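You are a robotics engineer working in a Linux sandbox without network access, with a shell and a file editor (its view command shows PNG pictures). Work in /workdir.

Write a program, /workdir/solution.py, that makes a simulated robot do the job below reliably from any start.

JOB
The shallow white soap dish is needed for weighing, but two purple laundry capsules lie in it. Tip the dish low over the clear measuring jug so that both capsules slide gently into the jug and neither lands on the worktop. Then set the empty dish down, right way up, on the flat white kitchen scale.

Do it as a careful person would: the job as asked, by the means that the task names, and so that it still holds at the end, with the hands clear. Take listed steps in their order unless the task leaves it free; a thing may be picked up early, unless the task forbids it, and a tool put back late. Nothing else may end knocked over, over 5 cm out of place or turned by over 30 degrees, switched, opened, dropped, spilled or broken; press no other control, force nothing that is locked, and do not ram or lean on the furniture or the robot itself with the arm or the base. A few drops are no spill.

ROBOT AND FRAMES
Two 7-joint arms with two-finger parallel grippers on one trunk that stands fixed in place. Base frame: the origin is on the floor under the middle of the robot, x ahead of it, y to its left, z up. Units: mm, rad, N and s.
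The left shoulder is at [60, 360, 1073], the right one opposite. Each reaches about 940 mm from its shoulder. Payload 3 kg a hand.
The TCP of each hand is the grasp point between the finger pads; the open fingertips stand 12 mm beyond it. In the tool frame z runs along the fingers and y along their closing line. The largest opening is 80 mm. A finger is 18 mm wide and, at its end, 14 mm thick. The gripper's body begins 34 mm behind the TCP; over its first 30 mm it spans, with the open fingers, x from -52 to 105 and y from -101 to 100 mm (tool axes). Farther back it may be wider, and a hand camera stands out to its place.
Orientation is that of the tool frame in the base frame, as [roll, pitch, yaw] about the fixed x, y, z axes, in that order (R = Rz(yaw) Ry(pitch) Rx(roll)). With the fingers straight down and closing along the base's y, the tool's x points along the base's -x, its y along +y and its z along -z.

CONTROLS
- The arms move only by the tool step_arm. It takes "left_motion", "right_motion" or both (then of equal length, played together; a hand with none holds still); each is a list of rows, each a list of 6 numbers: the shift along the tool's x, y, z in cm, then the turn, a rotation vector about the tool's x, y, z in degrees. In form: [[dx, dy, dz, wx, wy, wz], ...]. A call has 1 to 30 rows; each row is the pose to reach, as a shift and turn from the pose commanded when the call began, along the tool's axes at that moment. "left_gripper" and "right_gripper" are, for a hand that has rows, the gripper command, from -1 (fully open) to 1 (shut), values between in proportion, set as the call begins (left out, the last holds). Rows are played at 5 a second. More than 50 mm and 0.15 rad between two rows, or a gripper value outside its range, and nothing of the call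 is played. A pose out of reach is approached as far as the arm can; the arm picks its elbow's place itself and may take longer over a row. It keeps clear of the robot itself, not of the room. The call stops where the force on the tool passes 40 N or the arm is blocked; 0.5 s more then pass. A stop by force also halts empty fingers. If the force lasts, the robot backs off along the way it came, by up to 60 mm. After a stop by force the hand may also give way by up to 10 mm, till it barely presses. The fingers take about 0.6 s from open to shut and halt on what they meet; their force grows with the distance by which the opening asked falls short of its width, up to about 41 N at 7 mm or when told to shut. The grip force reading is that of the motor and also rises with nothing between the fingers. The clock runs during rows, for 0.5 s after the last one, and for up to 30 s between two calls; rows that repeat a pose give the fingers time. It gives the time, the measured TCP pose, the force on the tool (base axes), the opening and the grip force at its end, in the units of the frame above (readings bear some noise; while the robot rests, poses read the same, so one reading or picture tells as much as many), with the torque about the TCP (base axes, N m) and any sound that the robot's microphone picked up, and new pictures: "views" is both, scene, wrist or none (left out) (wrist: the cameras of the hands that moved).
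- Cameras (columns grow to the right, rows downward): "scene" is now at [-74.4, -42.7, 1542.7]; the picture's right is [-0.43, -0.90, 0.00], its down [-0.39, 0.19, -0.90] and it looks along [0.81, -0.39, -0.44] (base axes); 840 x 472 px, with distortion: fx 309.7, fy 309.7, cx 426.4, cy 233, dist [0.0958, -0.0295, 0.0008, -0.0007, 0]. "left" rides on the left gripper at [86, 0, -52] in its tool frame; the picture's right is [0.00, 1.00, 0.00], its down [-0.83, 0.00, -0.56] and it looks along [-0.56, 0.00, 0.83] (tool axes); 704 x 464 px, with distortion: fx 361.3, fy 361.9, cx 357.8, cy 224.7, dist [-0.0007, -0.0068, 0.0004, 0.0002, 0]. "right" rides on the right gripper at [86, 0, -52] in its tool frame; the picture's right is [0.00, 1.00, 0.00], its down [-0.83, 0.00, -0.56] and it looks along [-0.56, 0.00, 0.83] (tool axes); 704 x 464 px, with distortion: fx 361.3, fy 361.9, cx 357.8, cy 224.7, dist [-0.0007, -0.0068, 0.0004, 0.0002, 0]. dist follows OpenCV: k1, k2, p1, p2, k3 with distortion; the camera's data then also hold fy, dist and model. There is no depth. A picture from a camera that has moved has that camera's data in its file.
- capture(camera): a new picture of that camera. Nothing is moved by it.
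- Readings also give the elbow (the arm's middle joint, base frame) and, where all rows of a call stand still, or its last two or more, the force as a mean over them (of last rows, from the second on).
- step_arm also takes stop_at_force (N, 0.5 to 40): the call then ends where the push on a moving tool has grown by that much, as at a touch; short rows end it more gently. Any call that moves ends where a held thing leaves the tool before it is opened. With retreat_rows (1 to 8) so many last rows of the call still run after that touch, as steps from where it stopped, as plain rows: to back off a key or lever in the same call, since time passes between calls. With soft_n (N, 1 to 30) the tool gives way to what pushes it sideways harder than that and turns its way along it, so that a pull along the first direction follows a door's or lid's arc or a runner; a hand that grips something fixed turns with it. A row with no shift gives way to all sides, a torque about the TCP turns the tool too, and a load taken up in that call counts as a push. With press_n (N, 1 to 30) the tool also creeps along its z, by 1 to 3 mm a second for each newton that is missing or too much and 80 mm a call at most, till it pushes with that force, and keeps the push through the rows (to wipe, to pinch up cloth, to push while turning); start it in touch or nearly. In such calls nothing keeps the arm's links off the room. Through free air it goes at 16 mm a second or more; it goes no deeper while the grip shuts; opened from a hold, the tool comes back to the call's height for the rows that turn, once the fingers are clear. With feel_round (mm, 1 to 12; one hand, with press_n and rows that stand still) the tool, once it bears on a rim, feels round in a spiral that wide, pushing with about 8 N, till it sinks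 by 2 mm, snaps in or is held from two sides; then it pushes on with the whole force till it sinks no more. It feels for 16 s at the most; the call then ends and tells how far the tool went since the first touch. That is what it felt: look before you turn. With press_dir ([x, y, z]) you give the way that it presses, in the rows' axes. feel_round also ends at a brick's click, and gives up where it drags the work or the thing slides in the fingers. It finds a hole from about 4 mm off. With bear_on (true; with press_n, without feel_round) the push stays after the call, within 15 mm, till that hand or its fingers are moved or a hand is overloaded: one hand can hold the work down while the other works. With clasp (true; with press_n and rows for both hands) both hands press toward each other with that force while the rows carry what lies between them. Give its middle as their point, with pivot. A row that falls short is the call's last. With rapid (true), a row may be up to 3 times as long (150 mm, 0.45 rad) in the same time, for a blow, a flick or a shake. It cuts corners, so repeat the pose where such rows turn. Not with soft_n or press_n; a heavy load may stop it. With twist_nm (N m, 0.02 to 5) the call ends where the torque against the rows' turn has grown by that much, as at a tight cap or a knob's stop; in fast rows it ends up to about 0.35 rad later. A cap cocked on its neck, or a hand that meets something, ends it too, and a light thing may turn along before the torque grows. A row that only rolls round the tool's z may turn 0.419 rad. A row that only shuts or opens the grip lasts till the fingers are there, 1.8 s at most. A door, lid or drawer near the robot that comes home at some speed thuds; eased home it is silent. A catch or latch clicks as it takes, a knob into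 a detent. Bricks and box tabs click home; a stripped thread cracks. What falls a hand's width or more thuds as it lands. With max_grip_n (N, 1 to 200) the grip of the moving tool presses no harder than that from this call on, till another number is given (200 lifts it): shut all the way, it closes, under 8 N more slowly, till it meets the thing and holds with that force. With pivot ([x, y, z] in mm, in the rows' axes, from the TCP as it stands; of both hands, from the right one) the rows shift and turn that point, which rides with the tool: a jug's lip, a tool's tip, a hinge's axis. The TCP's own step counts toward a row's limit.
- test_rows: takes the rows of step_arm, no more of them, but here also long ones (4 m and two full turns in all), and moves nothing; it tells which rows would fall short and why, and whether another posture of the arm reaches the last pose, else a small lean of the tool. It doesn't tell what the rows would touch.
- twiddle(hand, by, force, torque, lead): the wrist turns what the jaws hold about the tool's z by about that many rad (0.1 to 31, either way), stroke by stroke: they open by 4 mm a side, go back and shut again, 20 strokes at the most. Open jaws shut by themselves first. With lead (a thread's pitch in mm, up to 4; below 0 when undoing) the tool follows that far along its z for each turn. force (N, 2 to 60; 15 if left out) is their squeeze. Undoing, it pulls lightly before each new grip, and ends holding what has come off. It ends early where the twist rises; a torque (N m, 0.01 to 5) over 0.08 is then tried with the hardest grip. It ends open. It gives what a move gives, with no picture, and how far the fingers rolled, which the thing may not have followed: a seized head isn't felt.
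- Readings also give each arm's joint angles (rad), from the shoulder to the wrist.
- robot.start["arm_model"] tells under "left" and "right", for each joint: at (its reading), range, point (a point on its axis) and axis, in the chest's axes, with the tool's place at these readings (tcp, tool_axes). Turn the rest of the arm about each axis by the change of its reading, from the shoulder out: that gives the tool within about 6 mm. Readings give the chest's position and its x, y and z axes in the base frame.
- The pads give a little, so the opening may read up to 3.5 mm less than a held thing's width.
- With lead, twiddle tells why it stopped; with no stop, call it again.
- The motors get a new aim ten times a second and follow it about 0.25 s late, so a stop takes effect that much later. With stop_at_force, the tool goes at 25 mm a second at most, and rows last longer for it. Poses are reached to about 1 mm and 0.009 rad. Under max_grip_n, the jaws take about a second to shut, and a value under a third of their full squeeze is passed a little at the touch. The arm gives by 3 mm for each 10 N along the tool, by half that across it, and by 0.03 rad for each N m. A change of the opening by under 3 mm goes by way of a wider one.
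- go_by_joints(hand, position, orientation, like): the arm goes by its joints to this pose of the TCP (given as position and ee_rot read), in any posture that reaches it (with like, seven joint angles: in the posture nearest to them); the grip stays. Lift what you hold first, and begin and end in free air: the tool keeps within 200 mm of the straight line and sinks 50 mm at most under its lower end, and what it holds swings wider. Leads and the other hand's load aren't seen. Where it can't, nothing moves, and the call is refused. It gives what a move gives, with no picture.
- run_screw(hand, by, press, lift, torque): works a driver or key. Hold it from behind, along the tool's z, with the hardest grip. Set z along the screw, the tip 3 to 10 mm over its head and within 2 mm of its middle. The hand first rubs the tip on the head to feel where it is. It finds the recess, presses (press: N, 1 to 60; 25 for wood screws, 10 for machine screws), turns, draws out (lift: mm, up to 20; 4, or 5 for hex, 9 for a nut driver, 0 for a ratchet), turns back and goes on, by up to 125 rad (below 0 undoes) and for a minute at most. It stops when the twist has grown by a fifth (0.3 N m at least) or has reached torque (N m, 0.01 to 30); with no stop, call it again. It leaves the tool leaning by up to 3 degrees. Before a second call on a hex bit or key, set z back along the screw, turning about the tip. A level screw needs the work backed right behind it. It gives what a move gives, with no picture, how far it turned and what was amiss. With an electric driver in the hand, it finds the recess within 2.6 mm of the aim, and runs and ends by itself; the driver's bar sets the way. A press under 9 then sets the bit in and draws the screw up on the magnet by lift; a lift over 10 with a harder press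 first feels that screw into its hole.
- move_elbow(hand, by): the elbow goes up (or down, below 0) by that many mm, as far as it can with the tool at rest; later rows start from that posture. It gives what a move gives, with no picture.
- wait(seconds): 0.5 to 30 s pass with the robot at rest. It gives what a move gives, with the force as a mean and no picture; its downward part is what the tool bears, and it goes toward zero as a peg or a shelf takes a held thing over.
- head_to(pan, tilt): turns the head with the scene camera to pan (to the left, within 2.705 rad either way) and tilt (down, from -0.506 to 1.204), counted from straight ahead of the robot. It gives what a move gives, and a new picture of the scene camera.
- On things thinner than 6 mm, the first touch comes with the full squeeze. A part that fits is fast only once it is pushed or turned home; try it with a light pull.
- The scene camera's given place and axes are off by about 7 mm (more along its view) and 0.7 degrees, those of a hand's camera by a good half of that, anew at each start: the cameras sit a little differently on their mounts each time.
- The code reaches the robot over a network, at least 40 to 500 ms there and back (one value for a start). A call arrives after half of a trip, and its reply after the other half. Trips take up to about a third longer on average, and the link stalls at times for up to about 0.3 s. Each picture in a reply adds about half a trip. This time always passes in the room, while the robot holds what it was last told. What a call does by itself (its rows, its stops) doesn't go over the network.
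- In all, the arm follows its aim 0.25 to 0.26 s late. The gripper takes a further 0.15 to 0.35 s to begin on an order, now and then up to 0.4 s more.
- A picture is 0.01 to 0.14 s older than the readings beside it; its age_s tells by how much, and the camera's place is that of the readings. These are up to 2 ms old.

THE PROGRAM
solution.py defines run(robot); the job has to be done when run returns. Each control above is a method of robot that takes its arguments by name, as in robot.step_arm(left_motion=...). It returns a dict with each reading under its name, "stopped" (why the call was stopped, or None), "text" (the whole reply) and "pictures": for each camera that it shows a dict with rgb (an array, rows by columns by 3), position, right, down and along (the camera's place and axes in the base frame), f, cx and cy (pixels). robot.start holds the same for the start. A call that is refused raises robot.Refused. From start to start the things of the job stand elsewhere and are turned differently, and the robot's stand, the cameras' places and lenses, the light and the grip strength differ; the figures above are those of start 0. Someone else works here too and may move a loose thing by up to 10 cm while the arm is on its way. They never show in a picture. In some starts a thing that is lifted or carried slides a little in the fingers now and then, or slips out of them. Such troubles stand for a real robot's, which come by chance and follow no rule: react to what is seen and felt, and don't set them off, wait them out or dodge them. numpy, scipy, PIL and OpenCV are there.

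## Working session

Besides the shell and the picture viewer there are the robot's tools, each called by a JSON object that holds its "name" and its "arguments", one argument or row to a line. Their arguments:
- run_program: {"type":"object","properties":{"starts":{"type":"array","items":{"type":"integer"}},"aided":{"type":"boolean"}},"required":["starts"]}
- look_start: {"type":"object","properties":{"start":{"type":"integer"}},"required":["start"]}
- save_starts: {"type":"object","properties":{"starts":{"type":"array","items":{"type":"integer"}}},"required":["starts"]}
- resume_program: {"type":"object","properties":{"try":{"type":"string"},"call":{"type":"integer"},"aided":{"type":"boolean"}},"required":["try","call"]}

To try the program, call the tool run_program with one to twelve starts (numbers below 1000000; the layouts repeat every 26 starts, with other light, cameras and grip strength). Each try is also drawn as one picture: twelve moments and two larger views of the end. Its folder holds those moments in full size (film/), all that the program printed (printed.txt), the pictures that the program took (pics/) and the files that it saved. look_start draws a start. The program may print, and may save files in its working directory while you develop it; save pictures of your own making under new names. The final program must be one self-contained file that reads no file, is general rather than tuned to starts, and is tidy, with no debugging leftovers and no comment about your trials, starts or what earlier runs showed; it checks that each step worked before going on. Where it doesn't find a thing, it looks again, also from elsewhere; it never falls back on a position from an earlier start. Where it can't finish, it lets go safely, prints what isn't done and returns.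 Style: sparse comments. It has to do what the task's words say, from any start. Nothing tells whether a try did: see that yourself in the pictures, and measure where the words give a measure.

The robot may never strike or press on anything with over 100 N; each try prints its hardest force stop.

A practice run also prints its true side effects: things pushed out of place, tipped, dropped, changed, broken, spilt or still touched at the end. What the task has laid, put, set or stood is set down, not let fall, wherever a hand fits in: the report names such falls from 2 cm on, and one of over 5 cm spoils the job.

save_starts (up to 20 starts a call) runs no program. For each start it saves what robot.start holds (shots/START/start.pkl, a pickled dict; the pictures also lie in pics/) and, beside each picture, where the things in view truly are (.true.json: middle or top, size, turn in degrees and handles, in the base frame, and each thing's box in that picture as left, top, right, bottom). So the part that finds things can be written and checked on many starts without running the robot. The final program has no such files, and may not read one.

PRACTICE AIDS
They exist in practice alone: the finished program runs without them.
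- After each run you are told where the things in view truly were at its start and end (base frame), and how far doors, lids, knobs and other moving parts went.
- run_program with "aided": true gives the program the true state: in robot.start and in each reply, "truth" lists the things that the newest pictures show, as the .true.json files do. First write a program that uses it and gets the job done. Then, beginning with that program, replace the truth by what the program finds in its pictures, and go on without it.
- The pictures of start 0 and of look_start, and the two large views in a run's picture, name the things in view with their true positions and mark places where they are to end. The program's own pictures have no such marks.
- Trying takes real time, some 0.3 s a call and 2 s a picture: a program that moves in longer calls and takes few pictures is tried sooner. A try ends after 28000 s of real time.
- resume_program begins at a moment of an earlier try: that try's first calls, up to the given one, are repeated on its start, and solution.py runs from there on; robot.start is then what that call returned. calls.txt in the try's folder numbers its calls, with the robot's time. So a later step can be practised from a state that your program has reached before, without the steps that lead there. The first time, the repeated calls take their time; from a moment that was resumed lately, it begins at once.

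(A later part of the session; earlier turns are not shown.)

```bash
cd /workdir/dev; python3 summ.py ../runs/024_*
```

```text
024_start208 s1.11 d4.6 j0.63 d4.4 d3.5 T0.5 b14 w0.85/5 b14 w1.03/1 b12 b13 p18/0 b12 s0.80 b12 s0.65 s1.16 o2.4 j0.70 state11/1920/0
024_start209 s1.07 d4.7 j0.65 d4.5 d3.5 T-0.7 b16 w1.14/2 b16 w1.02/3 b16 b15 p0/0 b16 s0.97 b16 s0.66 s1.14 o2.3 j0.67 state11/2381/0
024_start210 s1.09 d4.7 j0.71 d4.1 d3.2 T1.4 b16 w0.99/2 b16 w0.96/2 b14 b12 p0/0 b15 s1.02 b15 s0.81 s1.13 o3.3 j0.63 state11/2109/0
024_start211 s1.02 d4.8 j0.49 d4.4 d3.6 T1.4 b16 w1.03/3 b15 w0.98/5 b14 b14 p0/0 b15 s0.72 b16 s0.52 s0.98 o2.8 j0.48 state11/2082/0
024_start212 s1.00 d4.5 j0.64 d4.4 d3.5 T1.4 b16 w0.94/2 b15 w0.96/1 b14 b13 p0/0 b13 s0.89 b14 s0.57 s1.06 o2.3 j0.68 state11/2537/0
024_start213 s1.01 d4.9 j0.65 d4.4 d3.4 T0.4 b16 w1.07/0 b16 w0.99/1 b16 b14 p944/0 b15 p0/0 b16 s0.92 b16 s0.71 s1.16 o3.1 j0.54 state11/1859/0
024_start214 s1.10 d4.7 j0.55 d4.5 d3.6 T2.0 b14 w0.94/1 b14 w0.83/4 b13 b12 p17/0 b13 s0.99 b13 s0.60 s1.20 o3.0 j0.67 state11/2398/0
024_start215 s0.88 d4.3 j0.63 d4.2 d3.6 T-0.4 b16 w1.04/4 b15 w0.99/6 b15 b12 p0/0 b13 s0.98 b13 s0.66 s0.91 o1.9 j0.62 state11/2322/0
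024_start216 s1.08 d4.2 j0.59 d4.2 d3.5 T0.7 b16 w0.96/3 b16 w0.91/2 b14 b16 p0/0 b16 s0.99 b16 s0.65 s1.14 o2.3 j0.67 state11/2095/0
024_start217 s1.14 d4.2 j0.64 d4.2 d3.4 T0.9 b17 w0.93/1 b16 w0.92/0 b16 b16 p0/0 b18 s0.87 b17 s0.58 s1.18 o1.8 j0.67 state11/1816/0
024_start218 s1.08 d4.4 j0.72 d4.1 d3.5 T1.6 b13 w0.97/1 b14 w1.03/4 b14 b12 p0/0 b12 s0.83 b12 s0.62 s1.09 o2.3 j0.68 state11/1947/0
024_start219 s1.15 d4.7 j0.67 d4.5 d3.6 T0.6 b16 w1.06/1 b16 w0.94/1 b16 b16 p0/0 b17 s1.04 b16 s0.68 s1.17 o2.9 j0.67 state11/2084/0
```

View /workdir/runs/024_start216/film.png

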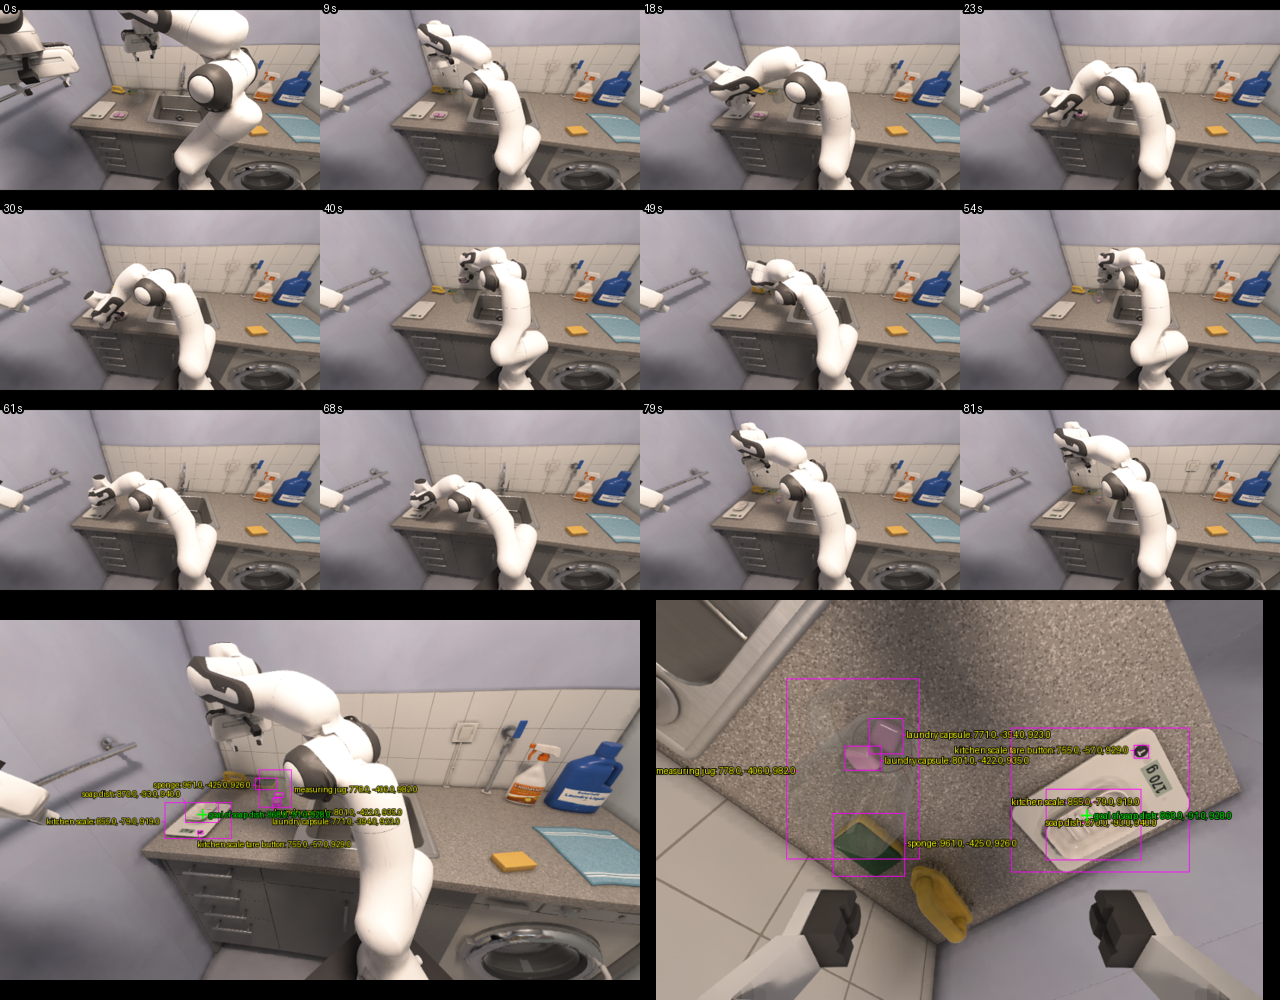

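{"name": "run_program", "arguments": {
  "starts": [220,221,222,223,224,225,226,227,228,229,230,231],
  "aided": false
}}

```text
start 220: the program ran to its end; ended at 125 s after 54 calls; force stops 0; side effects: none; picture: runs/025_start220/film.png
truly, at the start (base frame, mm): soap dish middle [591.0, -209.0, 922.0], turned 45.0 degrees; measuring jug middle [663.0, -377.0, 982.0], turned -13.0 degrees; laundry capsule middle [576.0, -225.0, 929.0], turned 45.0 degrees; laundry capsule middle [607.0, -194.0, 929.0], turned 45.0 degrees; kitchen scale pan top [788.0, -123.0, 928.0], turned -135.0 degrees
truly, at the end (base frame, mm): soap dish middle [787.0, -125.0, 940.0], turned 135.0 degrees; measuring jug middle [663.0, -378.0, 982.0], turned -12.0 degrees; laundry capsule middle [670.0, -380.0, 923.0], turned 176.0 degrees; laundry capsule middle [631.0, -371.0, 923.0], turned 87.0 degrees; kitchen scale pan top [788.0, -123.0, 928.0], turned -135.0 degrees; kitchen scale tare button middle [675.0, -88.0, 929.0], slid to -0.0 (shut 0.0, open 2.0); kitchen scale middle [775.0, -110.0, 919.0], turned -135.0 degrees
truly, parts that move: kitchen scale tare button slides from 0 (shut) to 2 (open) mm: -0 at the start, -0 to -0 on the way, -0 at the end; top laundry counter drawer slides from 0 (shut) to 475 (open) mm: 0 at the start, 0 to 0 on the way, 0 at the end; second laundry counter drawer slides from 0 (shut) to 475 (open) mm: 0 at the start, 0 to 0 on the way, 0 at the end; tap spout turns from 0 (shut) to 60 (open) degrees: 0 at the start, 0 to 0 on the way, 0 at the end
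Setback: stopped in row 7 (right hand): the held thing left the tool; the commanded pose is now the measured one
The capsules are in the jug and the empty dish stands on the scale.

start 221: the program ran to its end; ended at 69 s after 39 calls; force stops 0; side effects: none; picture: runs/025_start221/film.png
truly, at the start (base frame, mm): soap dish middle [573.0, -276.0, 922.0], turned 45.0 degrees; measuring jug middle [734.0, -429.0, 982.0], turned 105.0 degrees; laundry capsule middle [557.0, -291.0, 929.0], turned 45.0 degrees; laundry capsule middle [588.0, -260.0, 929.0], turned 45.0 degrees; kitchen scale pan top [769.0, -190.0, 928.0], turned -135.0 degrees
truly, at the end (base frame, mm): soap dish middle [771.0, -191.0, 940.0], turned 135.0 degrees; measuring jug middle [736.0, -428.0, 982.0], turned 106.0 degrees; laundry capsule middle [760.0, -453.0, 932.0], turned -134.0 degrees; laundry capsule middle [730.0, -439.0, 934.0], turned 77.0 degrees; kitchen scale pan top [769.0, -190.0, 928.0], turned -135.0 degrees; kitchen scale tare button middle [657.0, -155.0, 929.0], slid to -0.0 (shut 0.0, open 2.0); kitchen scale middle [757.0, -177.0, 919.0], turned -135.0 degrees; tap spout middle [568.0, -776.0, 1182.0], turned to 0.0 degrees (shut 0.0, open 60.0); sponge middle [863.0, -523.0, 926.0]
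truly, parts that move: kitchen scale tare button slides from 0 (shut) to 2 (open) mm: -0 at the start, -0 to -0 on the way, -0 at the end; tap spout turns from 0 (shut) to 60 (open) degrees: 0 at the start, 0 to 0 on the way, 0 at the end; top laundry counter drawer slides from 0 (shut) to 475 (open) mm: 0 at the start, 0 to 0 on the way, 0 at the end; second laundry counter drawer slides from 0 (shut) to 475 (open) mm: 0 at the start, 0 to 0 on the way, 0 at the end; tap lever turns from 0 (shut) to 40 (open) degrees: -0 at the start, -0 to -0 on the way, -0 at the end
The capsules are in the jug and the empty dish stands on the scale.

start 222: the program ran to its end; ended at 78 s after 38 calls; force stops 0; side effects: none; picture: runs/025_start222/film.png
truly, at the start (base frame, mm): soap dish middle [576.0, -194.0, 922.0], turned 45.0 degrees; measuring jug middle [727.0, -306.0, 982.0], turned 142.0 degrees; laundry capsule middle [560.0, -209.0, 929.0], turned 45.0 degrees; laundry capsule middle [591.0, -178.0, 929.0], turned 45.0 degrees; kitchen scale pan top [772.0, -107.0, 928.0], turned -135.0 degrees
truly, at the end (base frame, mm): soap dish middle [774.0, -111.0, 940.0], turned 89.0 degrees; measuring jug middle [727.0, -305.0, 982.0], turned 142.0 degrees; laundry capsule middle [759.0, -323.0, 934.0], turned -76.0 degrees; laundry capsule middle [725.0, -292.0, 934.0], turned -54.0 degrees; kitchen scale pan top [772.0, -107.0, 928.0], turned -135.0 degrees; kitchen scale tare button middle [660.0, -73.0, 929.0], slid to -0.0 (shut 0.0, open 2.0); kitchen scale middle [759.0, -95.0, 919.0], turned -135.0 degrees; sponge middle [865.0, -441.0, 926.0]
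truly, parts that move: kitchen scale tare button slides from 0 (shut) to 2 (open) mm: -0 at the start, -0 to -0 on the way, -0 at the end; top laundry counter drawer slides from 0 (shut) to 475 (open) mm: 0 at the start, 0 to 0 on the way, 0 at the end; second laundry counter drawer slides from 0 (shut) to 475 (open) mm: 0 at the start, 0 to 0 on the way, 0 at the end; tap spout turns from 0 (shut) to 60 (open) degrees: 0 at the start, 0 to 0 on the way, 0 at the end
The capsules are in the jug and the empty dish stands on the scale.

start 223: the program ran to its end; ended at 68 s after 38 calls; force stops 0; side effects: none; picture: runs/025_start223/film.png
truly, at the start (base frame, mm): soap dish middle [586.0, -204.0, 922.0], turned 45.0 degrees; measuring jug middle [698.0, -325.0, 982.0], turned 36.0 degrees; laundry capsule middle [571.0, -220.0, 929.0], turned 45.0 degrees; laundry capsule middle [602.0, -189.0, 929.0], turned 45.0 degrees; kitchen scale pan top [783.0, -118.0, 928.0], turned -135.0 degrees
truly, at the end (base frame, mm): soap dish middle [785.0, -119.0, 940.0], turned 120.0 degrees; measuring jug middle [698.0, -322.0, 982.0], turned 35.0 degrees; laundry capsule middle [706.0, -340.0, 932.0], turned 143.0 degrees; laundry capsule middle [666.0, -327.0, 923.0], turned 146.0 degrees; kitchen scale pan top [783.0, -118.0, 928.0], turned -135.0 degrees; kitchen scale tare button middle [670.0, -83.0, 929.0], slid to -0.0 (shut 0.0, open 2.0); kitchen scale middle [770.0, -105.0, 919.0], turned -135.0 degrees
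truly, parts that move: kitchen scale tare button slides from 0 (shut) to 2 (open) mm: -0 at the start, -0 to -0 on the way, -0 at the end; top laundry counter drawer slides from 0 (shut) to 475 (open) mm: 0 at the start, 0 to 0 on the way, 0 at the end; second laundry counter drawer slides from 0 (shut) to 475 (open) mm: 0 at the start, 0 to 0 on the way, 0 at the end; tap spout turns from 0 (shut) to 60 (open) degrees: 0 at the start, 0 to 0 on the way, 0 at the end
The capsules are in the jug and the empty dish stands on the scale.

start 224: the program ran to its end; ended at 75 s after 41 calls; force stops 0; side effects: none; picture: runs/025_start224/film.png
truly, at the start (base frame, mm): soap dish middle [679.0, -169.0, 922.0], turned 45.0 degrees; measuring jug middle [779.0, -315.0, 982.0], turned 132.0 degrees; laundry capsule middle [664.0, -185.0, 929.0], turned 45.0 degrees; laundry capsule middle [695.0, -154.0, 929.0], turned 45.0 degrees; kitchen scale pan top [876.0, -83.0, 928.0], turned -135.0 degrees
truly, at the end (base frame, mm): soap dish middle [873.0, -90.0, 940.0], turned 119.0 degrees; measuring jug middle [776.0, -311.0, 982.0], turned 133.0 degrees; laundry capsule middle [786.0, -302.0, 923.0], turned -70.0 degrees; laundry capsule middle [792.0, -341.0, 923.0], turned -161.0 degrees; kitchen scale pan top [876.0, -83.0, 928.0], turned -135.0 degrees; kitchen scale tare button middle [764.0, -48.0, 929.0], slid to -0.0 (shut 0.0, open 2.0); kitchen scale middle [863.0, -70.0, 919.0], turned -135.0 degrees
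truly, parts that move: kitchen scale tare button slides from 0 (shut) to 2 (open) mm: -0 at the start, -0 to -0 on the way, -0 at the end; top laundry counter drawer slides from 0 (shut) to 475 (open) mm: 0 at the start, 0 to 0 on the way, 0 at the end; second laundry counter drawer slides from 0 (shut) to 475 (open) mm: 0 at the start, 0 to 0 on the way, 0 at the end; tap spout turns from 0 (shut) to 60 (open) degrees: 0 at the start, 0 to 0 on the way, 0 at the end
The capsules are in the jug and the empty dish stands on the scale.

start 225: the program ran to its end; ended at 131 s after 69 calls; force stops 0; side effects: pod on the floor; picture: runs/025_start225/film.png
truly, at the start (base frame, mm): soap dish middle [559.0, -177.0, 922.0], turned 45.0 degrees; measuring jug middle [743.0, -324.0, 982.0], turned 140.0 degrees; laundry capsule middle [544.0, -193.0, 929.0], turned 45.0 degrees; laundry capsule middle [575.0, -162.0, 929.0], turned 45.0 degrees; kitchen scale pan top [756.0, -91.0, 928.0], turned -135.0 degrees
truly, at the end (base frame, mm): soap dish middle [757.0, -89.0, 940.0], turned 135.0 degrees; measuring jug middle [745.0, -323.0, 982.0], turned 140.0 degrees; laundry capsule middle [770.0, -331.0, 923.0], turned 17.0 degrees; kitchen scale pan top [756.0, -91.0, 928.0], turned -135.0 degrees; kitchen scale tare button middle [643.0, -57.0, 929.0], slid to -0.0 (shut 0.0, open 2.0); kitchen scale middle [743.0, -78.0, 919.0], turned -135.0 degrees; sponge middle [849.0, -425.0, 926.0]
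truly, parts that move: kitchen scale tare button slides from 0 (shut) to 2 (open) mm: -0 at the start, -0 to -0 on the way, -0 at the end; top laundry counter drawer slides from 0 (shut) to 475 (open) mm: 0 at the start, 0 to 0 on the way, 0 at the end; second laundry counter drawer slides from 0 (shut) to 475 (open) mm: 0 at the start, 0 to 0 on the way, 0 at the end; tap spout turns from 0 (shut) to 60 (open) degrees: 0 at the start, 0 to 0 on the way, 0 at the end
Setback: stopped in row 9 (right hand): the held thing left the tool; the commanded pose is now the measured one
Setback: stopped in row 10 (right hand): the held thing left the tool; the commanded pose is now the measured one
The capsules are in the jug and the empty dish stands on the scale.

start 226: the program ran to its end; ended at 89 s after 39 calls; force stops 0; side effects: none; picture: runs/025_start226/film.png
truly, at the start (base frame, mm): soap dish middle [658.0, -135.0, 922.0], turned 45.0 degrees; measuring jug middle [835.0, -295.0, 982.0], turned -37.0 degrees; laundry capsule middle [643.0, -151.0, 929.0], turned 45.0 degrees; laundry capsule middle [674.0, -120.0, 929.0], turned 45.0 degrees; kitchen scale pan top [855.0, -49.0, 928.0], turned -135.0 degrees; tap spout middle [639.0, -705.0, 1182.0], turned to 0.0 degrees (shut 0.0, open 60.0)
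truly, at the end (base frame, mm): soap dish middle [853.0, -50.0, 940.0], turned 135.0 degrees; measuring jug middle [836.0, -294.0, 982.0], turned -37.0 degrees; laundry capsule middle [847.0, -294.0, 932.0], turned 166.0 degrees; laundry capsule middle [806.0, -295.0, 923.0], turned -105.0 degrees; kitchen scale pan top [855.0, -49.0, 928.0], turned -135.0 degrees; kitchen scale tare button middle [742.0, -14.0, 929.0], slid to -0.0 (shut 0.0, open 2.0); kitchen scale middle [842.0, -36.0, 919.0], turned -135.0 degrees; sponge middle [948.0, -383.0, 926.0]
truly, parts that move: tap spout turns from 0 (shut) to 60 (open) degrees: 0 at the start, 0 to 0 on the way, 0 at the end; kitchen scale tare button slides from 0 (shut) to 2 (open) mm: -0 at the start, -0 to -0 on the way, -0 at the end; top laundry counter drawer slides from 0 (shut) to 475 (open) mm: 0 at the start, 0 to 0 on the way, 0 at the end; second laundry counter drawer slides from 0 (shut) to 475 (open) mm: 0 at the start, 0 to 0 on the way, 0 at the end
The capsules are in the jug and the empty dish stands on the scale.

start 227: the program ran to its end; ended at 86 s after 38 calls; force stops 0; side effects: none; picture: runs/025_start227/film.png
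truly, at the start (base frame, mm): soap dish middle [639.0, -139.0, 922.0], turned 45.0 degrees; measuring jug middle [687.0, -282.0, 982.0], turned 39.0 degrees; laundry capsule middle [624.0, -154.0, 929.0], turned 45.0 degrees; laundry capsule middle [655.0, -123.0, 929.0], turned 45.0 degrees; kitchen scale pan top [836.0, -53.0, 928.0], turned -135.0 degrees
truly, at the end (base frame, mm): soap dish middle [836.0, -52.0, 940.0], turned 104.0 degrees; measuring jug middle [685.0, -279.0, 982.0], turned 38.0 degrees; laundry capsule middle [680.0, -311.0, 923.0], turned -167.0 degrees; laundry capsule middle [667.0, -272.0, 932.0], turned -156.0 degrees; kitchen scale pan top [836.0, -53.0, 928.0], turned -135.0 degrees; kitchen scale tare button middle [723.0, -18.0, 929.0], slid to -0.0 (shut 0.0, open 2.0); kitchen scale middle [823.0, -40.0, 919.0], turned -135.0 degrees
truly, parts that move: kitchen scale tare button slides from 0 (shut) to 2 (open) mm: -0 at the start, -0 to -0 on the way, -0 at the end; top laundry counter drawer slides from 0 (shut) to 475 (open) mm: 0 at the start, 0 to 0 on the way, 0 at the end; second laundry counter drawer slides from 0 (shut) to 475 (open) mm: 0 at the start, 0 to 0 on the way, 0 at the end; tap spout turns from 0 (shut) to 60 (open) degrees: 0 at the start, 0 to 0 on the way, 0 at the end; tap lever turns from 0 (shut) to 40 (open) degrees: -0 at the start, -0 to -0 on the way, -0 at the end
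The capsules are in the jug and the empty dish stands on the scale.

start 228: the program ran to its end; ended at 82 s after 39 calls; force stops 0; side effects: none; picture: runs/025_start228/film.png
truly, at the start (base frame, mm): soap dish middle [612.0, -160.0, 922.0], turned 45.0 degrees; measuring jug middle [666.0, -328.0, 982.0], turned 50.0 degrees; laundry capsule middle [597.0, -175.0, 929.0], turned 45.0 degrees; laundry capsule middle [628.0, -144.0, 929.0], turned 45.0 degrees; kitchen scale pan top [809.0, -74.0, 928.0], turned -135.0 degrees
truly, at the end (base frame, mm): soap dish middle [808.0, -78.0, 940.0], turned 135.0 degrees; measuring jug middle [665.0, -327.0, 982.0], turned 51.0 degrees; laundry capsule middle [675.0, -352.0, 923.0], turned 145.0 degrees; laundry capsule middle [638.0, -345.0, 934.0], turned 161.0 degrees; kitchen scale pan top [809.0, -74.0, 928.0], turned -135.0 degrees; kitchen scale tare button middle [696.0, -39.0, 929.0], slid to -0.0 (shut 0.0, open 2.0); kitchen scale middle [796.0, -61.0, 919.0], turned -135.0 degrees
truly, parts that move: kitchen scale tare button slides from 0 (shut) to 2 (open) mm: -0 at the start, -0 to -0 on the way, -0 at the end; top laundry counter drawer slides from 0 (shut) to 475 (open) mm: 0 at the start, 0 to 0 on the way, 0 at the end; second laundry counter drawer slides from 0 (shut) to 475 (open) mm: 0 at the start, 0 to 0 on the way, 0 at the end; tap spout turns from 0 (shut) to 60 (open) degrees: 0 at the start, 0 to 0 on the way, 0 at the end; tap lever turns from 0 (shut) to 40 (open) degrees: -0 at the start, -0 to -0 on the way, -0 at the end
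The capsules are in the jug and the empty dish stands on the scale.

start 229: the program ran to its end; ended at 102 s after 54 calls; force stops 0; side effects: none; picture: runs/025_start229/film.png
truly, at the start (base frame, mm): soap dish middle [580.0, -199.0, 922.0], turned 45.0 degrees; measuring jug middle [721.0, -370.0, 982.0], turned 133.0 degrees; laundry capsule middle [565.0, -214.0, 929.0], turned 45.0 degrees; laundry capsule middle [596.0, -183.0, 929.0], turned 45.0 degrees; kitchen scale pan top [777.0, -113.0, 928.0], turned -135.0 degrees
truly, at the end (base frame, mm): soap dish middle [777.0, -113.0, 940.0], turned 134.0 degrees; measuring jug middle [721.0, -368.0, 982.0], turned 134.0 degrees; laundry capsule middle [743.0, -388.0, 923.0], turned -112.0 degrees; laundry capsule middle [726.0, -350.0, 934.0], turned 7.0 degrees; kitchen scale pan top [777.0, -113.0, 928.0], turned -135.0 degrees; kitchen scale tare button middle [665.0, -78.0, 929.0], slid to -0.0 (shut 0.0, open 2.0); kitchen scale middle [764.0, -100.0, 919.0], turned -135.0 degrees; sponge middle [870.0, -446.0, 926.0]
truly, parts that move: kitchen scale tare button slides from 0 (shut) to 2 (open) mm: -0 at the start, -0 to -0 on the way, -0 at the end; top laundry counter drawer slides from 0 (shut) to 475 (open) mm: 0 at the start, 0 to 0 on the way, 0 at the end; second laundry counter drawer slides from 0 (shut) to 475 (open) mm: 0 at the start, 0 to 0 on the way, 0 at the end; tap spout turns from 0 (shut) to 60 (open) degrees: 0 at the start, 0 to 0 on the way, 0 at the end; tap lever turns from 0 (shut) to 40 (open) degrees: -0 at the start, -0 to -0 on the way, -0 at the end
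Setback: stopped in row 7 (right hand): the held thing left the tool; the commanded pose is now the measured one
The capsules are in the jug and the empty dish stands on the scale.

start 230: the program ran to its end; ended at 71 s after 39 calls; force stops 0; side effects: none; picture: runs/025_start230/film.png
truly, at the start (base frame, mm): soap dish middle [578.0, -200.0, 922.0], turned 45.0 degrees; measuring jug middle [730.0, -361.0, 982.0], turned -8.0 degrees; laundry capsule middle [563.0, -215.0, 929.0], turned 45.0 degrees; laundry capsule middle [594.0, -184.0, 929.0], turned 45.0 degrees; kitchen scale pan top [775.0, -113.0, 928.0], turned -135.0 degrees; tap spout middle [568.0, -705.0, 1182.0], turned to 0.0 degrees (shut 0.0, open 60.0)
truly, at the end (base frame, mm): soap dish middle [776.0, -115.0, 940.0], turned 135.0 degrees; measuring jug middle [733.0, -361.0, 982.0], turned -8.0 degrees; laundry capsule middle [744.0, -360.0, 932.0], turned 93.0 degrees; laundry capsule middle [704.0, -354.0, 923.0], turned 149.0 degrees; kitchen scale pan top [775.0, -113.0, 928.0], turned -135.0 degrees; kitchen scale tare button middle [663.0, -79.0, 929.0], slid to -0.0 (shut 0.0, open 2.0); kitchen scale middle [762.0, -101.0, 919.0], turned -135.0 degrees; tap spout middle [568.0, -705.0, 1182.0], turned to 0.0 degrees (shut 0.0, open 60.0); sponge middle [868.0, -447.0, 926.0]
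truly, parts that move: tap spout turns from 0 (shut) to 60 (open) degrees: 0 at the start, 0 to 0 on the way, 0 at the end; kitchen scale tare button slides from 0 (shut) to 2 (open) mm: -0 at the start, -0 to -0 on the way, -0 at the end; top laundry counter drawer slides from 0 (shut) to 475 (open) mm: 0 at the start, 0 to 0 on the way, 0 at the end; second laundry counter drawer slides from 0 (shut) to 475 (open) mm: 0 at the start, 0 to 0 on the way, 0 at the end; tap lever turns from 0 (shut) to 40 (open) degrees: -0 at the start, -0 to -0 on the way, -0 at the end
The capsules are in the jug and the empty dish stands on the scale.

start 231: the program ran to its end; ended at 71 s after 39 calls; force stops 0; side effects: none; picture: runs/025_start231/film.png
truly, at the start (base frame, mm): soap dish middle [590.0, -137.0, 922.0], turned 45.0 degrees; measuring jug middle [788.0, -297.0, 982.0], turned 40.0 degrees; laundry capsule middle [574.0, -153.0, 929.0], turned 45.0 degrees; laundry capsule middle [605.0, -122.0, 929.0], turned 45.0 degrees; kitchen scale pan top [786.0, -51.0, 928.0], turned -135.0 degrees
truly, at the end (base frame, mm): soap dish middle [787.0, -57.0, 940.0], turned 135.0 degrees; measuring jug middle [786.0, -298.0, 982.0], turned 41.0 degrees; laundry capsule middle [794.0, -310.0, 923.0], turned -179.0 degrees; laundry capsule middle [749.0, -311.0, 932.0], turned -170.0 degrees; kitchen scale pan top [786.0, -51.0, 928.0], turned -135.0 degrees; kitchen scale tare button middle [674.0, -16.0, 929.0], slid to -0.0 (shut 0.0, open 2.0); kitchen scale middle [774.0, -38.0, 919.0], turned -135.0 degrees; sponge middle [880.0, -385.0, 926.0]
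truly, parts that move: kitchen scale tare button slides from 0 (shut) to 2 (open) mm: -0 at the start, -0 to -0 on the way, -0 at the end; top laundry counter drawer slides from 0 (shut) to 475 (open) mm: 0 at the start, 0 to 0 on the way, 0 at the end; second laundry counter drawer slides from 0 (shut) to 475 (open) mm: 0 at the start, 0 to 0 on the way, 0 at the end; tap spout turns from 0 (shut) to 60 (open) degrees: 0 at the start, 0 to 0 on the way, 0 at the end
The capsules are in the jug and the empty dish stands on the scale.
```

```bash
cd /workdir/dev; python3 summ.py ../runs/025_*
```

```text
025_start220 s1.11 d4.8 j0.67 d4.5 d3.6 T-0.7 [t36 stopped in row 7 (right hand): the held thing left the tool; the comma] s1.11 d4.8 j0.67 d4.5 d3.6 T-0.6 b15 w1.00/5 b15 w0.96/1 b17 b17 p0/0 b18 s0.95 b17 s0.60 s1.19 o2.9 j0.60 state11/2865/0
025_start221 s1.12 d4.7 j0.65 d4.3 d3.5 T1.1 b15 w1.04/0 b13 w0.84/1 b13 b11 p0/0 b12 s0.95 b12 s0.66 s1.13 o2.5 j0.70 state11/1602/0
025_start222 s1.18 d4.7 j0.62 d4.4 d3.5 T0.8 b16 w0.98/4 b16 w0.97/1 b16 b15 p0/0 b15 s1.01 b14 s0.69 s1.19 o2.7 j0.66 state11/1220/0
025_start223 s1.10 d4.6 j0.68 d4.3 d3.4 T0.8 b16 w1.15/3 b16 w1.05/2 b16 b15 p0/0 b15 s0.99 b15 s0.58 s1.19 o2.8 j0.69 state11/1953/0
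025_start224 s0.98 d4.7 j0.57 d4.6 d3.6 T1.5 b15 w1.00/1 b14 w1.01/0 b13 b13 p1104/0 b12 p0/0 b12 s0.80 b13 s0.54 s0.94 o2.9 j0.63 state11/1891/0
025_start225 s1.20 d5.0 j0.71 d4.5 d3.7 T-0.5 [t30 stopped in row 9 (right hand): the held thing left the tool; the comma] s1.20 d4.5 j0.72 d4.0 d3.5 T0.1 [t61 stopped in row 10 (right hand): the held thing left the tool; the comm] s1.20 d4.8 j0.67 p1476 d4.5 d3.4 T1.6 b15 w1.03/4 b15 w1.02/2 b15 b14 p1162/939 b14 p0/0 b16 s1.01 b16 s0.63 s1.21 o3.0 j0.67 state11/1003/0
025_start226 s1.06 d4.3 j0.60 d4.3 d3.6 T1.5 b16 w1.00/1 b16 w1.05/1 b16 b15 p0/0 b15 s0.86 b16 s0.52 s1.12 o2.0 j0.63 state11/906/0
025_start227 s1.04 d4.5 j0.62 d4.4 d3.6 T1.6 b15 w1.00/1 b15 w0.94/0 b15 b15 p0/0 b14 s0.98 b14 s0.34 s1.18 o2.4 j0.67 state11/2162/0
025_start228 s1.08 d4.6 j0.49 d4.4 d3.6 T0.6 b16 w0.96/2 b16 w1.01/1 b16 b16 p0/0 b17 s0.77 b17 s0.61 s1.14 o2.4 j0.58 state11/2917/0
025_start229 s1.17 d4.7 j0.62 d4.4 d3.5 T1.5 [t30 stopped in row 7 (right hand): the held thing left the tool; the comma] s1.16 d4.8 j0.60 d4.4 d3.5 T1.5 b16 w1.04/1 b16 w1.00/1 b15 b14 p0/0 b15 s1.06 b14 s0.65 s1.22 o2.7 j0.72 state11/1138/0
025_start230 s1.11 d5.0 j0.57 d4.6 d3.6 T0.4 b17 w0.85/4 b17 w0.83/1 b18 b16 p0/0 b16 s0.89 b17 s0.69 s1.19 o2.8 j0.59 state11/2090/0
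025_start231 s1.18 d5.2 j0.66 d4.7 d3.7 T-1.5 b17 w1.04/3 b18 w1.04/1 b18 b17 p0/0 b17 s0.83 b18 s0.64 s1.21 o2.5 j0.73 state11/1741/0
```

View /workdir/runs/025_start225/film.png

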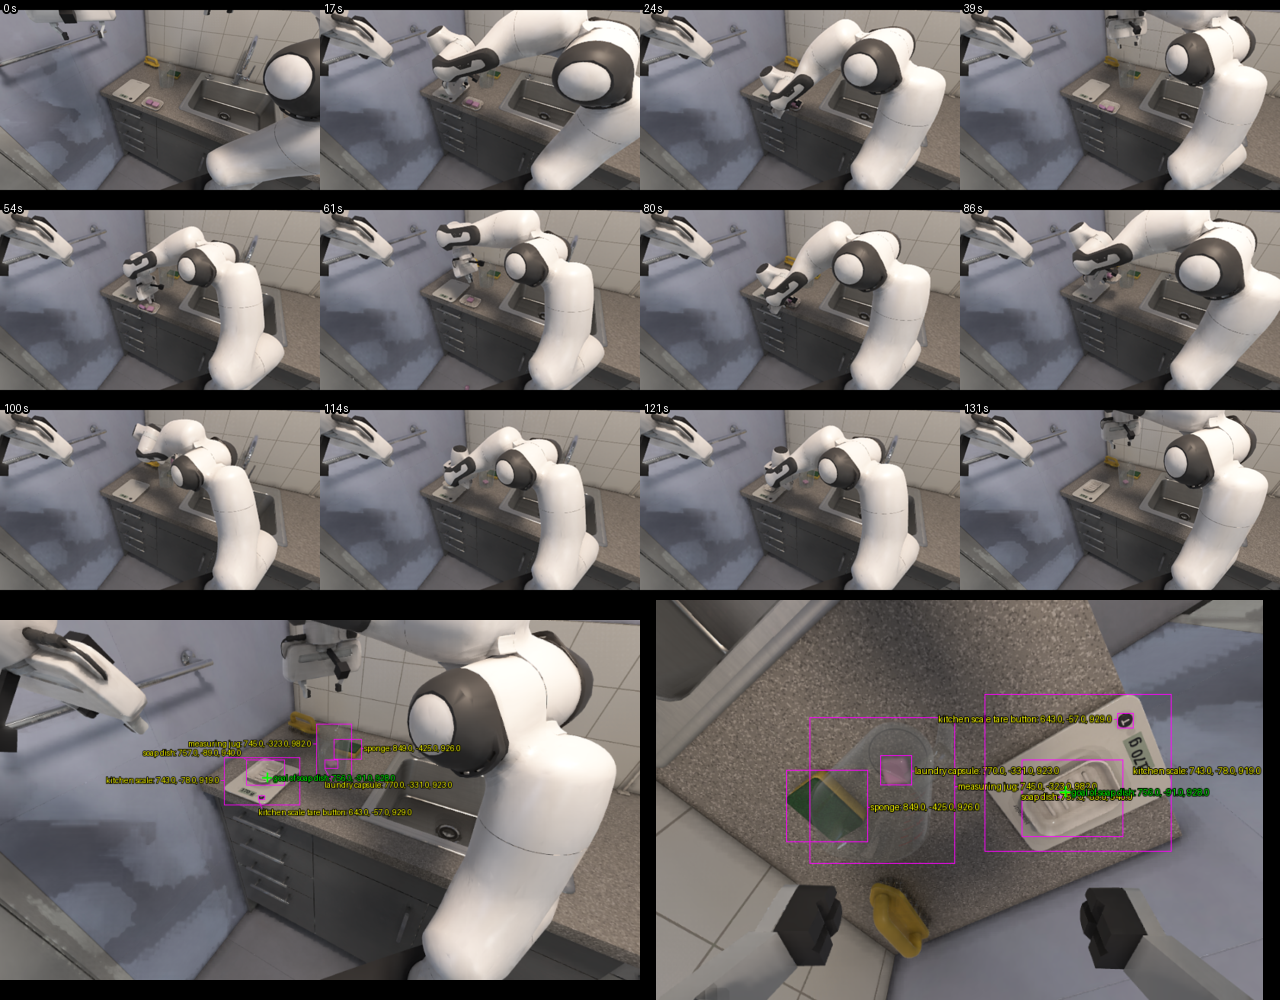

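```bash
cd /workdir; cut -c1-220 runs/025_start225/log.txt | head -90; ls runs/025_start225/pics | head -60; cat dev/lib.py
```

```text
    #1 t4.6 left n8 p[361.5, 128.7, 1342.2] q[0.69, -0.76, -0.04, 2.2, 0.02, 1.26, -0.11] w79.9 F[0.1, -0.3, 1.2]  
first <558.1 -175.4 910.5|0.0 0.0 135.1> <754.4 -91.0 933.3|0.0 0.0 -45.5> [ 756.2 -330.7  910.4]
    #2 t8.6 right n17 p[601.3, -279.9, 1262.8] q[0.12, 0.15, 0.03, 1.34, -0.01, 1.86, 0.0] w79.8 F[-0.8, -0.4, -0.4]  
scale0 <756.5 -90.8 928.0|0.0 0.0 -45.1> 1.20
onpan <734.6 -152.2 928.0|0.0 0.0 139.1> 0.54
dish <558.3 -176.5 909.0|0.0 0.0 135.3> 4.96
leaning <558.1 -176.2 908.5|-0.1 -1.0 135.3> 4.90
both [ 756.6 -330.7  909. ] 0.62
jug0 [ 756.8 -330.5  909. ] 0.71
purple 3424.04
state False False 0.00 0 [ 756.2 -330.1  909. ] 0.52 []
grasp 12 [  -inf   -inf   -inf   -inf   -inf   -inf   -inf   -inf   -inf   -inf   -inf   -inf   4.32   -inf   3.98   -inf   3.54   -inf   -inf   3.21   -inf   -inf   -inf   -inf   -inf   -inf   -inf   -inf   -inf   -inf 
spot <41.2 -0.0 18.4|-161.7 -9.5 86.9> 0.20 [1.7, 0.2, 1.8]
    #5 t17.2 right n25 p[514.2, -132.0, 1103.5] q[0.33, -0.09, 0.25, 2.08, -0.34, 1.26, -0.06] w12.1 F[0.8, 0.3, -0.5]  
onpan <730.3 -92.9 927.0|0.0 0.0 44.4> 0.30
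dish <559.1 -177.2 909.5|0.0 0.0 135.3> 4.53
leaning <558.8 -177.2 909.9|0.5 -0.3 135.0> 4.44
    #7 t19.9 right n7 p[516.2, -132.9, 994.3] q[0.32, 0.04, 0.24, 2.22, -0.42, 1.03, 0.05] w12.1 F[0.2, -0.6, -0.3]  
onpan <735.0 -128.1 927.0|0.0 0.0 132.2> 0.26
dish <559.6 -177.6 909.3|0.0 0.0 135.3> 3.67
leaning <559.5 -177.6 909.2|-0.0 -0.1 135.1> 3.25
    #9 t21.7 right n3 p[523.2, -139.4, 959.5] q[0.31, 0.1, 0.23, 2.24, -0.46, 0.95, 0.08] w12.1 F[-0.5, -0.7, 0.8]  
    #10 t23.7 right n7 p[526.5, -147.1, 938.6] q[0.3, 0.14, 0.22, 2.26, -0.49, 0.9, 0.09] w12.1 F[0.4, 0.0, -0.3]  
    #11 t25.9 right n8 p[530.2, -150.4, 927.1] q[0.3, 0.17, 0.21, 2.26, -0.51, 0.88, 0.11] w12.2 F[0.3, -0.7, 0.1]  
touch -0.53
    #12 t28.0 right n6 p[530.0, -150.4, 928.6] q[0.3, 0.16, 0.21, 2.26, -0.51, 0.88, 0.11] w3.6 F[-1.3, -1.0, 4.4]  
    #13 t30.4 right n10 p[532.2, -151.9, 1076.2] q[0.3, -0.05, 0.23, 2.11, -0.36, 1.19, -0.08] w0.1 F[-0.5, 0.1, -0.2] stopped in row 9 (right hand): the held thing left the tool; the commanded pose is now the measured o
SETBACK stopped in row 9 (right hand): the held thing left the tool; the commanded pose is now the measured one
    #14 t32.6 right n6 p[532.5, -152.0, 1075.4] q[0.3, -0.04, 0.23, 2.11, -0.36, 1.19, -0.08] w11.6 F[0.2, -0.1, -0.5]  
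    #15 t33.9 right n4 p[528.9, -143.0, 1102.1] q[0.3, -0.06, 0.24, 2.06, -0.34, 1.26, -0.09] w11.6 F[0.3, -0.6, 0.2]  
    #16 t34.9 right n2 p[530.9, -143.5, 1136.9] q[0.3, -0.08, 0.24, 1.99, -0.33, 1.34, -0.12] w11.6 F[0.0, 0.0, -0.2]  
    #17 t38.9 right n17 p[601.0, -279.9, 1260.2] q[0.1, 0.14, 0.04, 1.36, -0.0, 1.85, 0.01] w79.9 F[-0.6, -1.0, 0.5]  
scale0 <756.2 -90.6 928.1|0.0 0.0 -45.2> 1.20
onpan <732.7 -148.8 927.3|0.0 0.0 134.2> 0.52
dish <535.5 -147.8 909.6|0.0 0.0 138.0> 4.49
leaning <535.3 -146.9 908.1|-0.8 -1.5 137.8> 4.47
both [ 755.7 -330.9  909.3] 0.62
jug0 [ 756.  -331.   909.3] 0.72
purple 3792.97
state False False 0.00 0 [ 756.5 -331.   909.3] 0.53 []
grasp 10 [  -inf   -inf   -inf   -inf   -inf   -inf   3.74   -inf   3.32   -inf   4.11   -inf   1.83   -inf   0.77   -inf   0.6    -inf   -inf  -0.54   -inf   -inf   -inf   -inf   -inf   -inf   -inf   -inf   -inf   -inf 
spot <-41.8 -6.0 20.2|159.8 -26.5 99.3> 0.00 [-33.1, -14.6, -16.7]
    #20 t47.4 right n25 p[586.9, -184.5, 1107.4] q[0.18, 0.41, 0.18, 1.38, -0.05, 1.93, -0.56] w12.5 F[0.1, 0.2, 0.1]  
onpan <700.9 -164.8 927.3|0.0 0.0 97.6> 0.40
dish <536.6 -148.7 910.0|0.0 0.0 138.5> 3.97
leaning <536.9 -148.9 910.6|0.4 -0.1 138.2> 3.88
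    #22 t50.1 right n7 p[587.4, -187.0, 995.7] q[0.18, 0.47, 0.17, 1.58, -0.06, 1.67, -0.56] w12.5 F[-0.4, 0.3, -0.3]  
onpan <716.2 -130.6 927.3|0.0 0.0 0.0> 0.00
dish <536.8 -148.9 910.1|0.0 0.0 138.4> 3.54
leaning <537.1 -149.1 910.3|-0.3 0.2 137.9> 3.08
    #24 t51.9 right n3 p[580.5, -179.1, 965.2] q[0.18, 0.49, 0.18, 1.63, -0.06, 1.61, -0.55] w12.5 F[0.6, 0.4, 0.4]  
    #25 t54.1 right n8 p[574.9, -175.0, 939.9] q[0.19, 0.5, 0.18, 1.68, -0.06, 1.54, -0.54] w12.5 F[1.0, -0.6, 0.0]  
    #26 t56.3 right n8 p[572.0, -172.6, 930.5] q[0.19, 0.51, 0.18, 1.7, -0.06, 1.52, -0.52] w12.4 F[-0.6, 1.0, 0.4] stopped in row 8 (right hand): the force on the tool changed by as much as was asked; the commanded pose
touch 0.13
    #27 t58.3 right n6 p[571.8, -172.8, 930.5] q[0.19, 0.51, 0.18, 1.7, -0.05, 1.52, -0.53] w3.9 F[0.3, -0.6, 2.2]  
    #28 t60.7 right n10 p[572.6, -174.3, 1088.4] q[0.18, 0.38, 0.19, 1.48, -0.04, 1.86, -0.53] w0.0 F[0.0, -0.2, 1.8] stopped in row 10 (right hand): the held thing left the tool; the commanded pose is now the measured o
SETBACK stopped in row 10 (right hand): the held thing left the tool; the commanded pose is now the measured one
    #29 t64.7 right n17 p[591.7, -270.5, 1259.8] q[0.1, 0.11, 0.07, 1.41, -0.0, 1.83, 0.0] w80.0 F[0.6, -0.6, 0.3]  
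scale0 <756.2 -90.7 927.7|0.0 0.0 -45.0> 1.20
onpan <780.1 -100.6 927.3|0.0 0.0 135.2> 0.40
dish <584.0 -168.4 908.3|0.0 0.0 135.6> 4.76
leaning <583.9 -168.3 908.3|-0.0 -0.6 135.5> 4.71
both [ 756.2 -330.9  909.3] 0.60
jug0 [ 756.1 -331.   909.3] 0.67
purple 1476.28
state False False 0.00 0 [ 757.6 -332.5  909.3] 0.54 []
grasp 12 [ -inf  -inf  -inf  -inf  -inf  -inf  -inf  -inf  -inf  -inf  -inf  -inf  4.52  -inf  4.13  -inf  3.71  -inf  -inf  3.21  -inf  -inf  -inf  2.97  -inf  -inf  -inf  -inf  -inf  -inf  -inf  -inf  -inf  -inf  -inf 
spot <41.2 -6.0 18.4|-161.7 -9.5 86.9> 0.00 [-8.8, -9.6, -4.7]
    #32 t72.9 right n25 p[544.1, -122.3, 1105.7] q[0.31, 0.01, 0.26, 1.97, -0.36, 1.29, -0.08] w12.0 F[0.0, -0.7, 0.7]  
onpan <739.9 -110.7 927.3|0.0 0.0 134.7> 0.48
dish <584.9 -169.7 909.3|0.0 0.0 135.5> 4.46
leaning <584.7 -169.8 909.5|0.4 -0.0 135.4> 4.37
    #34 t75.5 right n7 p[544.4, -121.7, 993.0] q[0.3, 0.13, 0.26, 2.12, -0.44, 1.05, 0.04] w12.0 F[-0.8, 0.3, -0.1]  
onpan <732.7 -146.0 927.3|0.0 0.0 149.8> 0.38
dish <585.3 -169.9 909.2|0.0 0.0 135.7> 3.40
leaning <585.1 -169.7 909.4|-0.3 -0.3 136.0> 3.03
    #36 t77.5 right n3 p[551.4, -128.6, 960.3] q[0.3, 0.18, 0.24, 2.13, -0.48, 0.98, 0.07] w12.0 F[0.2, 0.4, -0.1]  
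    #37 t79.7 right n8 p[558.8, -133.3, 938.4] q[0.29, 0.23, 0.23, 2.13, -0.5, 0.94, 0.08] w12.0 F[0.3, 1.0, 0.1]  
    #38 t81.6 right n8 p[559.6, -136.6, 929.1] q[0.29, 0.24, 0.22, 2.14, -0.52, 0.92, 0.09] w12.0 F[0.0, -1.5, -0.3] stopped in row 7 (right hand): the force on the tool changed by as much as was asked; the commanded pos
touch 1.58
    #39 t83.8 right n6 p[558.9, -136.1, 929.1] q[0.29, 0.24, 0.22, 2.14, -0.52, 0.92, 0.09] w3.5 F[0.2, -1.2, 3.6]  
    #40 t86.4 right n10 p[560.1, -139.1, 1104.2] q[0.28, 0.02, 0.25, 1.96, -0.36, 1.27, -0.12] w3.5 F[-0.2, -0.9, -2.1]  
held <587.5 -172.1 1083.6|-1.1 -0.9 136.4> 2.17 [-0.94 -1.22  1.78 -0.43 -0.95 -0.42] 15.38
pour 1.16 75
    #42 t92.3 right n25 p[722.1, -439.0, 1109.3] q[-0.07, 0.22, -0.13, 1.75, 0.39, 0.97, -3.22] w3.5 F[-1.1, -0.4, -2.0]  
watch [ 754.8 -329.9  909.3] 0.56 3.84 1.03
held <739.2 -398.6 1089.3|1.0 0.3 -106.1> 1.55 [-1.6  -1.62  2.34 -0.07  0.02  0.25] 14.93
    #45 t95.5 right n11 p[727.7, -418.8, 1140.2] q[0.19, 0.32, -0.19, 1.52, -0.44, 1.28, -2.79] w3.5 F[0.2, -0.5, -2.1]  
watch [ 755.9 -331.   909.3] 0.55 2.23 1.02
held <735.6 -403.1 1096.0|-0.4 -44.1 -103.7> 1.59 [-2.24 -1.26  1.6  -0.07  0.31 -0.65] 15.44
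000_left.json
000_left.png
000_right.json
000_right.png
000_scene.json
000_scene.png
004_right.json
004_right.png
005_left.json
005_left.png
008_right.json
008_right.png
010_right.json
010_right.png
023_right.json
023_right.png
024_left.json
024_left.png
027_right.json
027_right.png
029_right.json
029_right.png
038_right.json
038_right.png
039_left.json
039_left.png
042_right.json
042_right.png
044_right.json
044_right.png
052_right.json
052_right.png
055_left.json
055_left.png
056_right.json
056_right.png
058_left.json
058_left.png
059_right.json
059_right.png
062_right.json
062_right.png
063_left.json
063_left.png
065_right.json
065_right.png
066_left.json
066_left.png
070_right.json
070_right.png
071_left.json
071_left.png
074_right.json
074_right.png
075_left.json
075_left.png
085_right.json
085_right.png
086_left.json
086_left.png
import sys,pickle,json,time,glob,os
sys.path[:0]=['/workdir/src','/workdir/dev']
from e_job import *
np.set_printoptions(precision=2,suppress=True,linewidth=200)
def tool_of(r,h): return pose(Rotation.from_euler('xyz',r[h+'_ee_rot']).as_matrix(),r[h+'_position'])
def load(s): return pickle.load(open(f'/workdir/shots/{s}/start.pkl','rb'))
def truth(s):
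    T={}
    for c in ['scene','right','left']:
        for t in json.load(open(f'/workdir/shots/{s}/pics/000_{c}.true.json'))['things']: T.setdefault(t['name'],t)
    return T
def x6(T): return np.r_[T[:3,3],np.degrees(Rotation.from_matrix(T[:3,:3]).as_rotvec())]
def mont(ims,cols,out='/workdir/pics/a.png'):
    ims=list(ims)
    while len(ims)%cols: ims.append(ims[0]*0)
    cv2.imwrite(out,np.vstack([np.hstack(ims[i:i+cols]) for i in range(0,len(ims),cols)]))
def bgr(v): return (v.rgb-6).clip(0,255).astype('u1')[...,::-1].copy()
def dots(im,v,P,col=(0,0,255),k=1,o=(0,0),r=1):
    u,w=v.project(P)
    for a,b in zip(u.ravel(),w.ravel()):
        if abs(a)<2000 and abs(b)<2000: cv2.circle(im,(int(((a-o[0]+.5)*k-.5)*16),int(((b-o[1]+.5)*k-.5)*16)),int(r*16),col,-1,cv2.LINE_AA,4)
def hand_view(pic,M,tool,w):
    v=View(pic,M)
    for sd in (-1,1): v=v.without(carry(tool,(FINGER+Y*w/2)*(1,sd,1)))
    return v
def start_views(st):
    out={}
    for h in HANDS:
        M,q=calibrate(st['pictures'][h],tool_of(st,h),st[h+'_grip_width']); out[h]=hand_view(st['pictures'][h],M,tool_of(st,h),st[h+'_grip_width'])
    out['scene']=View(st['pictures']['scene']); return out
def jug_true(T):
    j=T['measuring jug']; p=np.array(j["centre"])-15*rot(Z,j['yaw'])[:3,0]; p[2]=910; return p
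def things(r):
    tr=r.get('truth') or []
    if isinstance(tr,dict): tr=tr['things']
    return {t['name']:t for t in tr}
def runlog(d): return pickle.load(open(f'/workdir/runs/{d}/log.pkl','rb'))
def replay(d):
    """yields (index, note args, latest views by camera, tools, truth)"""
    L=runlog(d); st=L[0][2]; M={h:calibrate(st['pictures'][h],tool_of(st,h),st[h+'_grip_width'])[0] for h in HANDS}
    last=st; V={}; tr={}
    for i,e in enumerate(L):
        if e[0]=='note': yield i,e[1],dict(V),last,dict(tr); continue
        n,k,r=e
        if 'left_position' in r: last=r
        if n=='capture' and k['camera'] in HANDS:
            h=k['camera']; V[h]=hand_view(r['pictures'][h],M[h],tool_of(last,h),last[h+'_grip_width']); V['last']=h
        tr.update(things(r))
def rimdots(im,v,T,col=(0,0,255)):
    dots(im,v,carry(T,rounded(DISH_X,DISH_Y,DISH_CORNER,20,DISH_Z*Z)[0]),col); dots(im,v,carry(T,rounded(DISH_X-RIM_BAND,DISH_Y-RIM_BAND,DISH_CORNER-RIM_BAND,20,DISH_Z*Z)[0]),(0,255,0))
```

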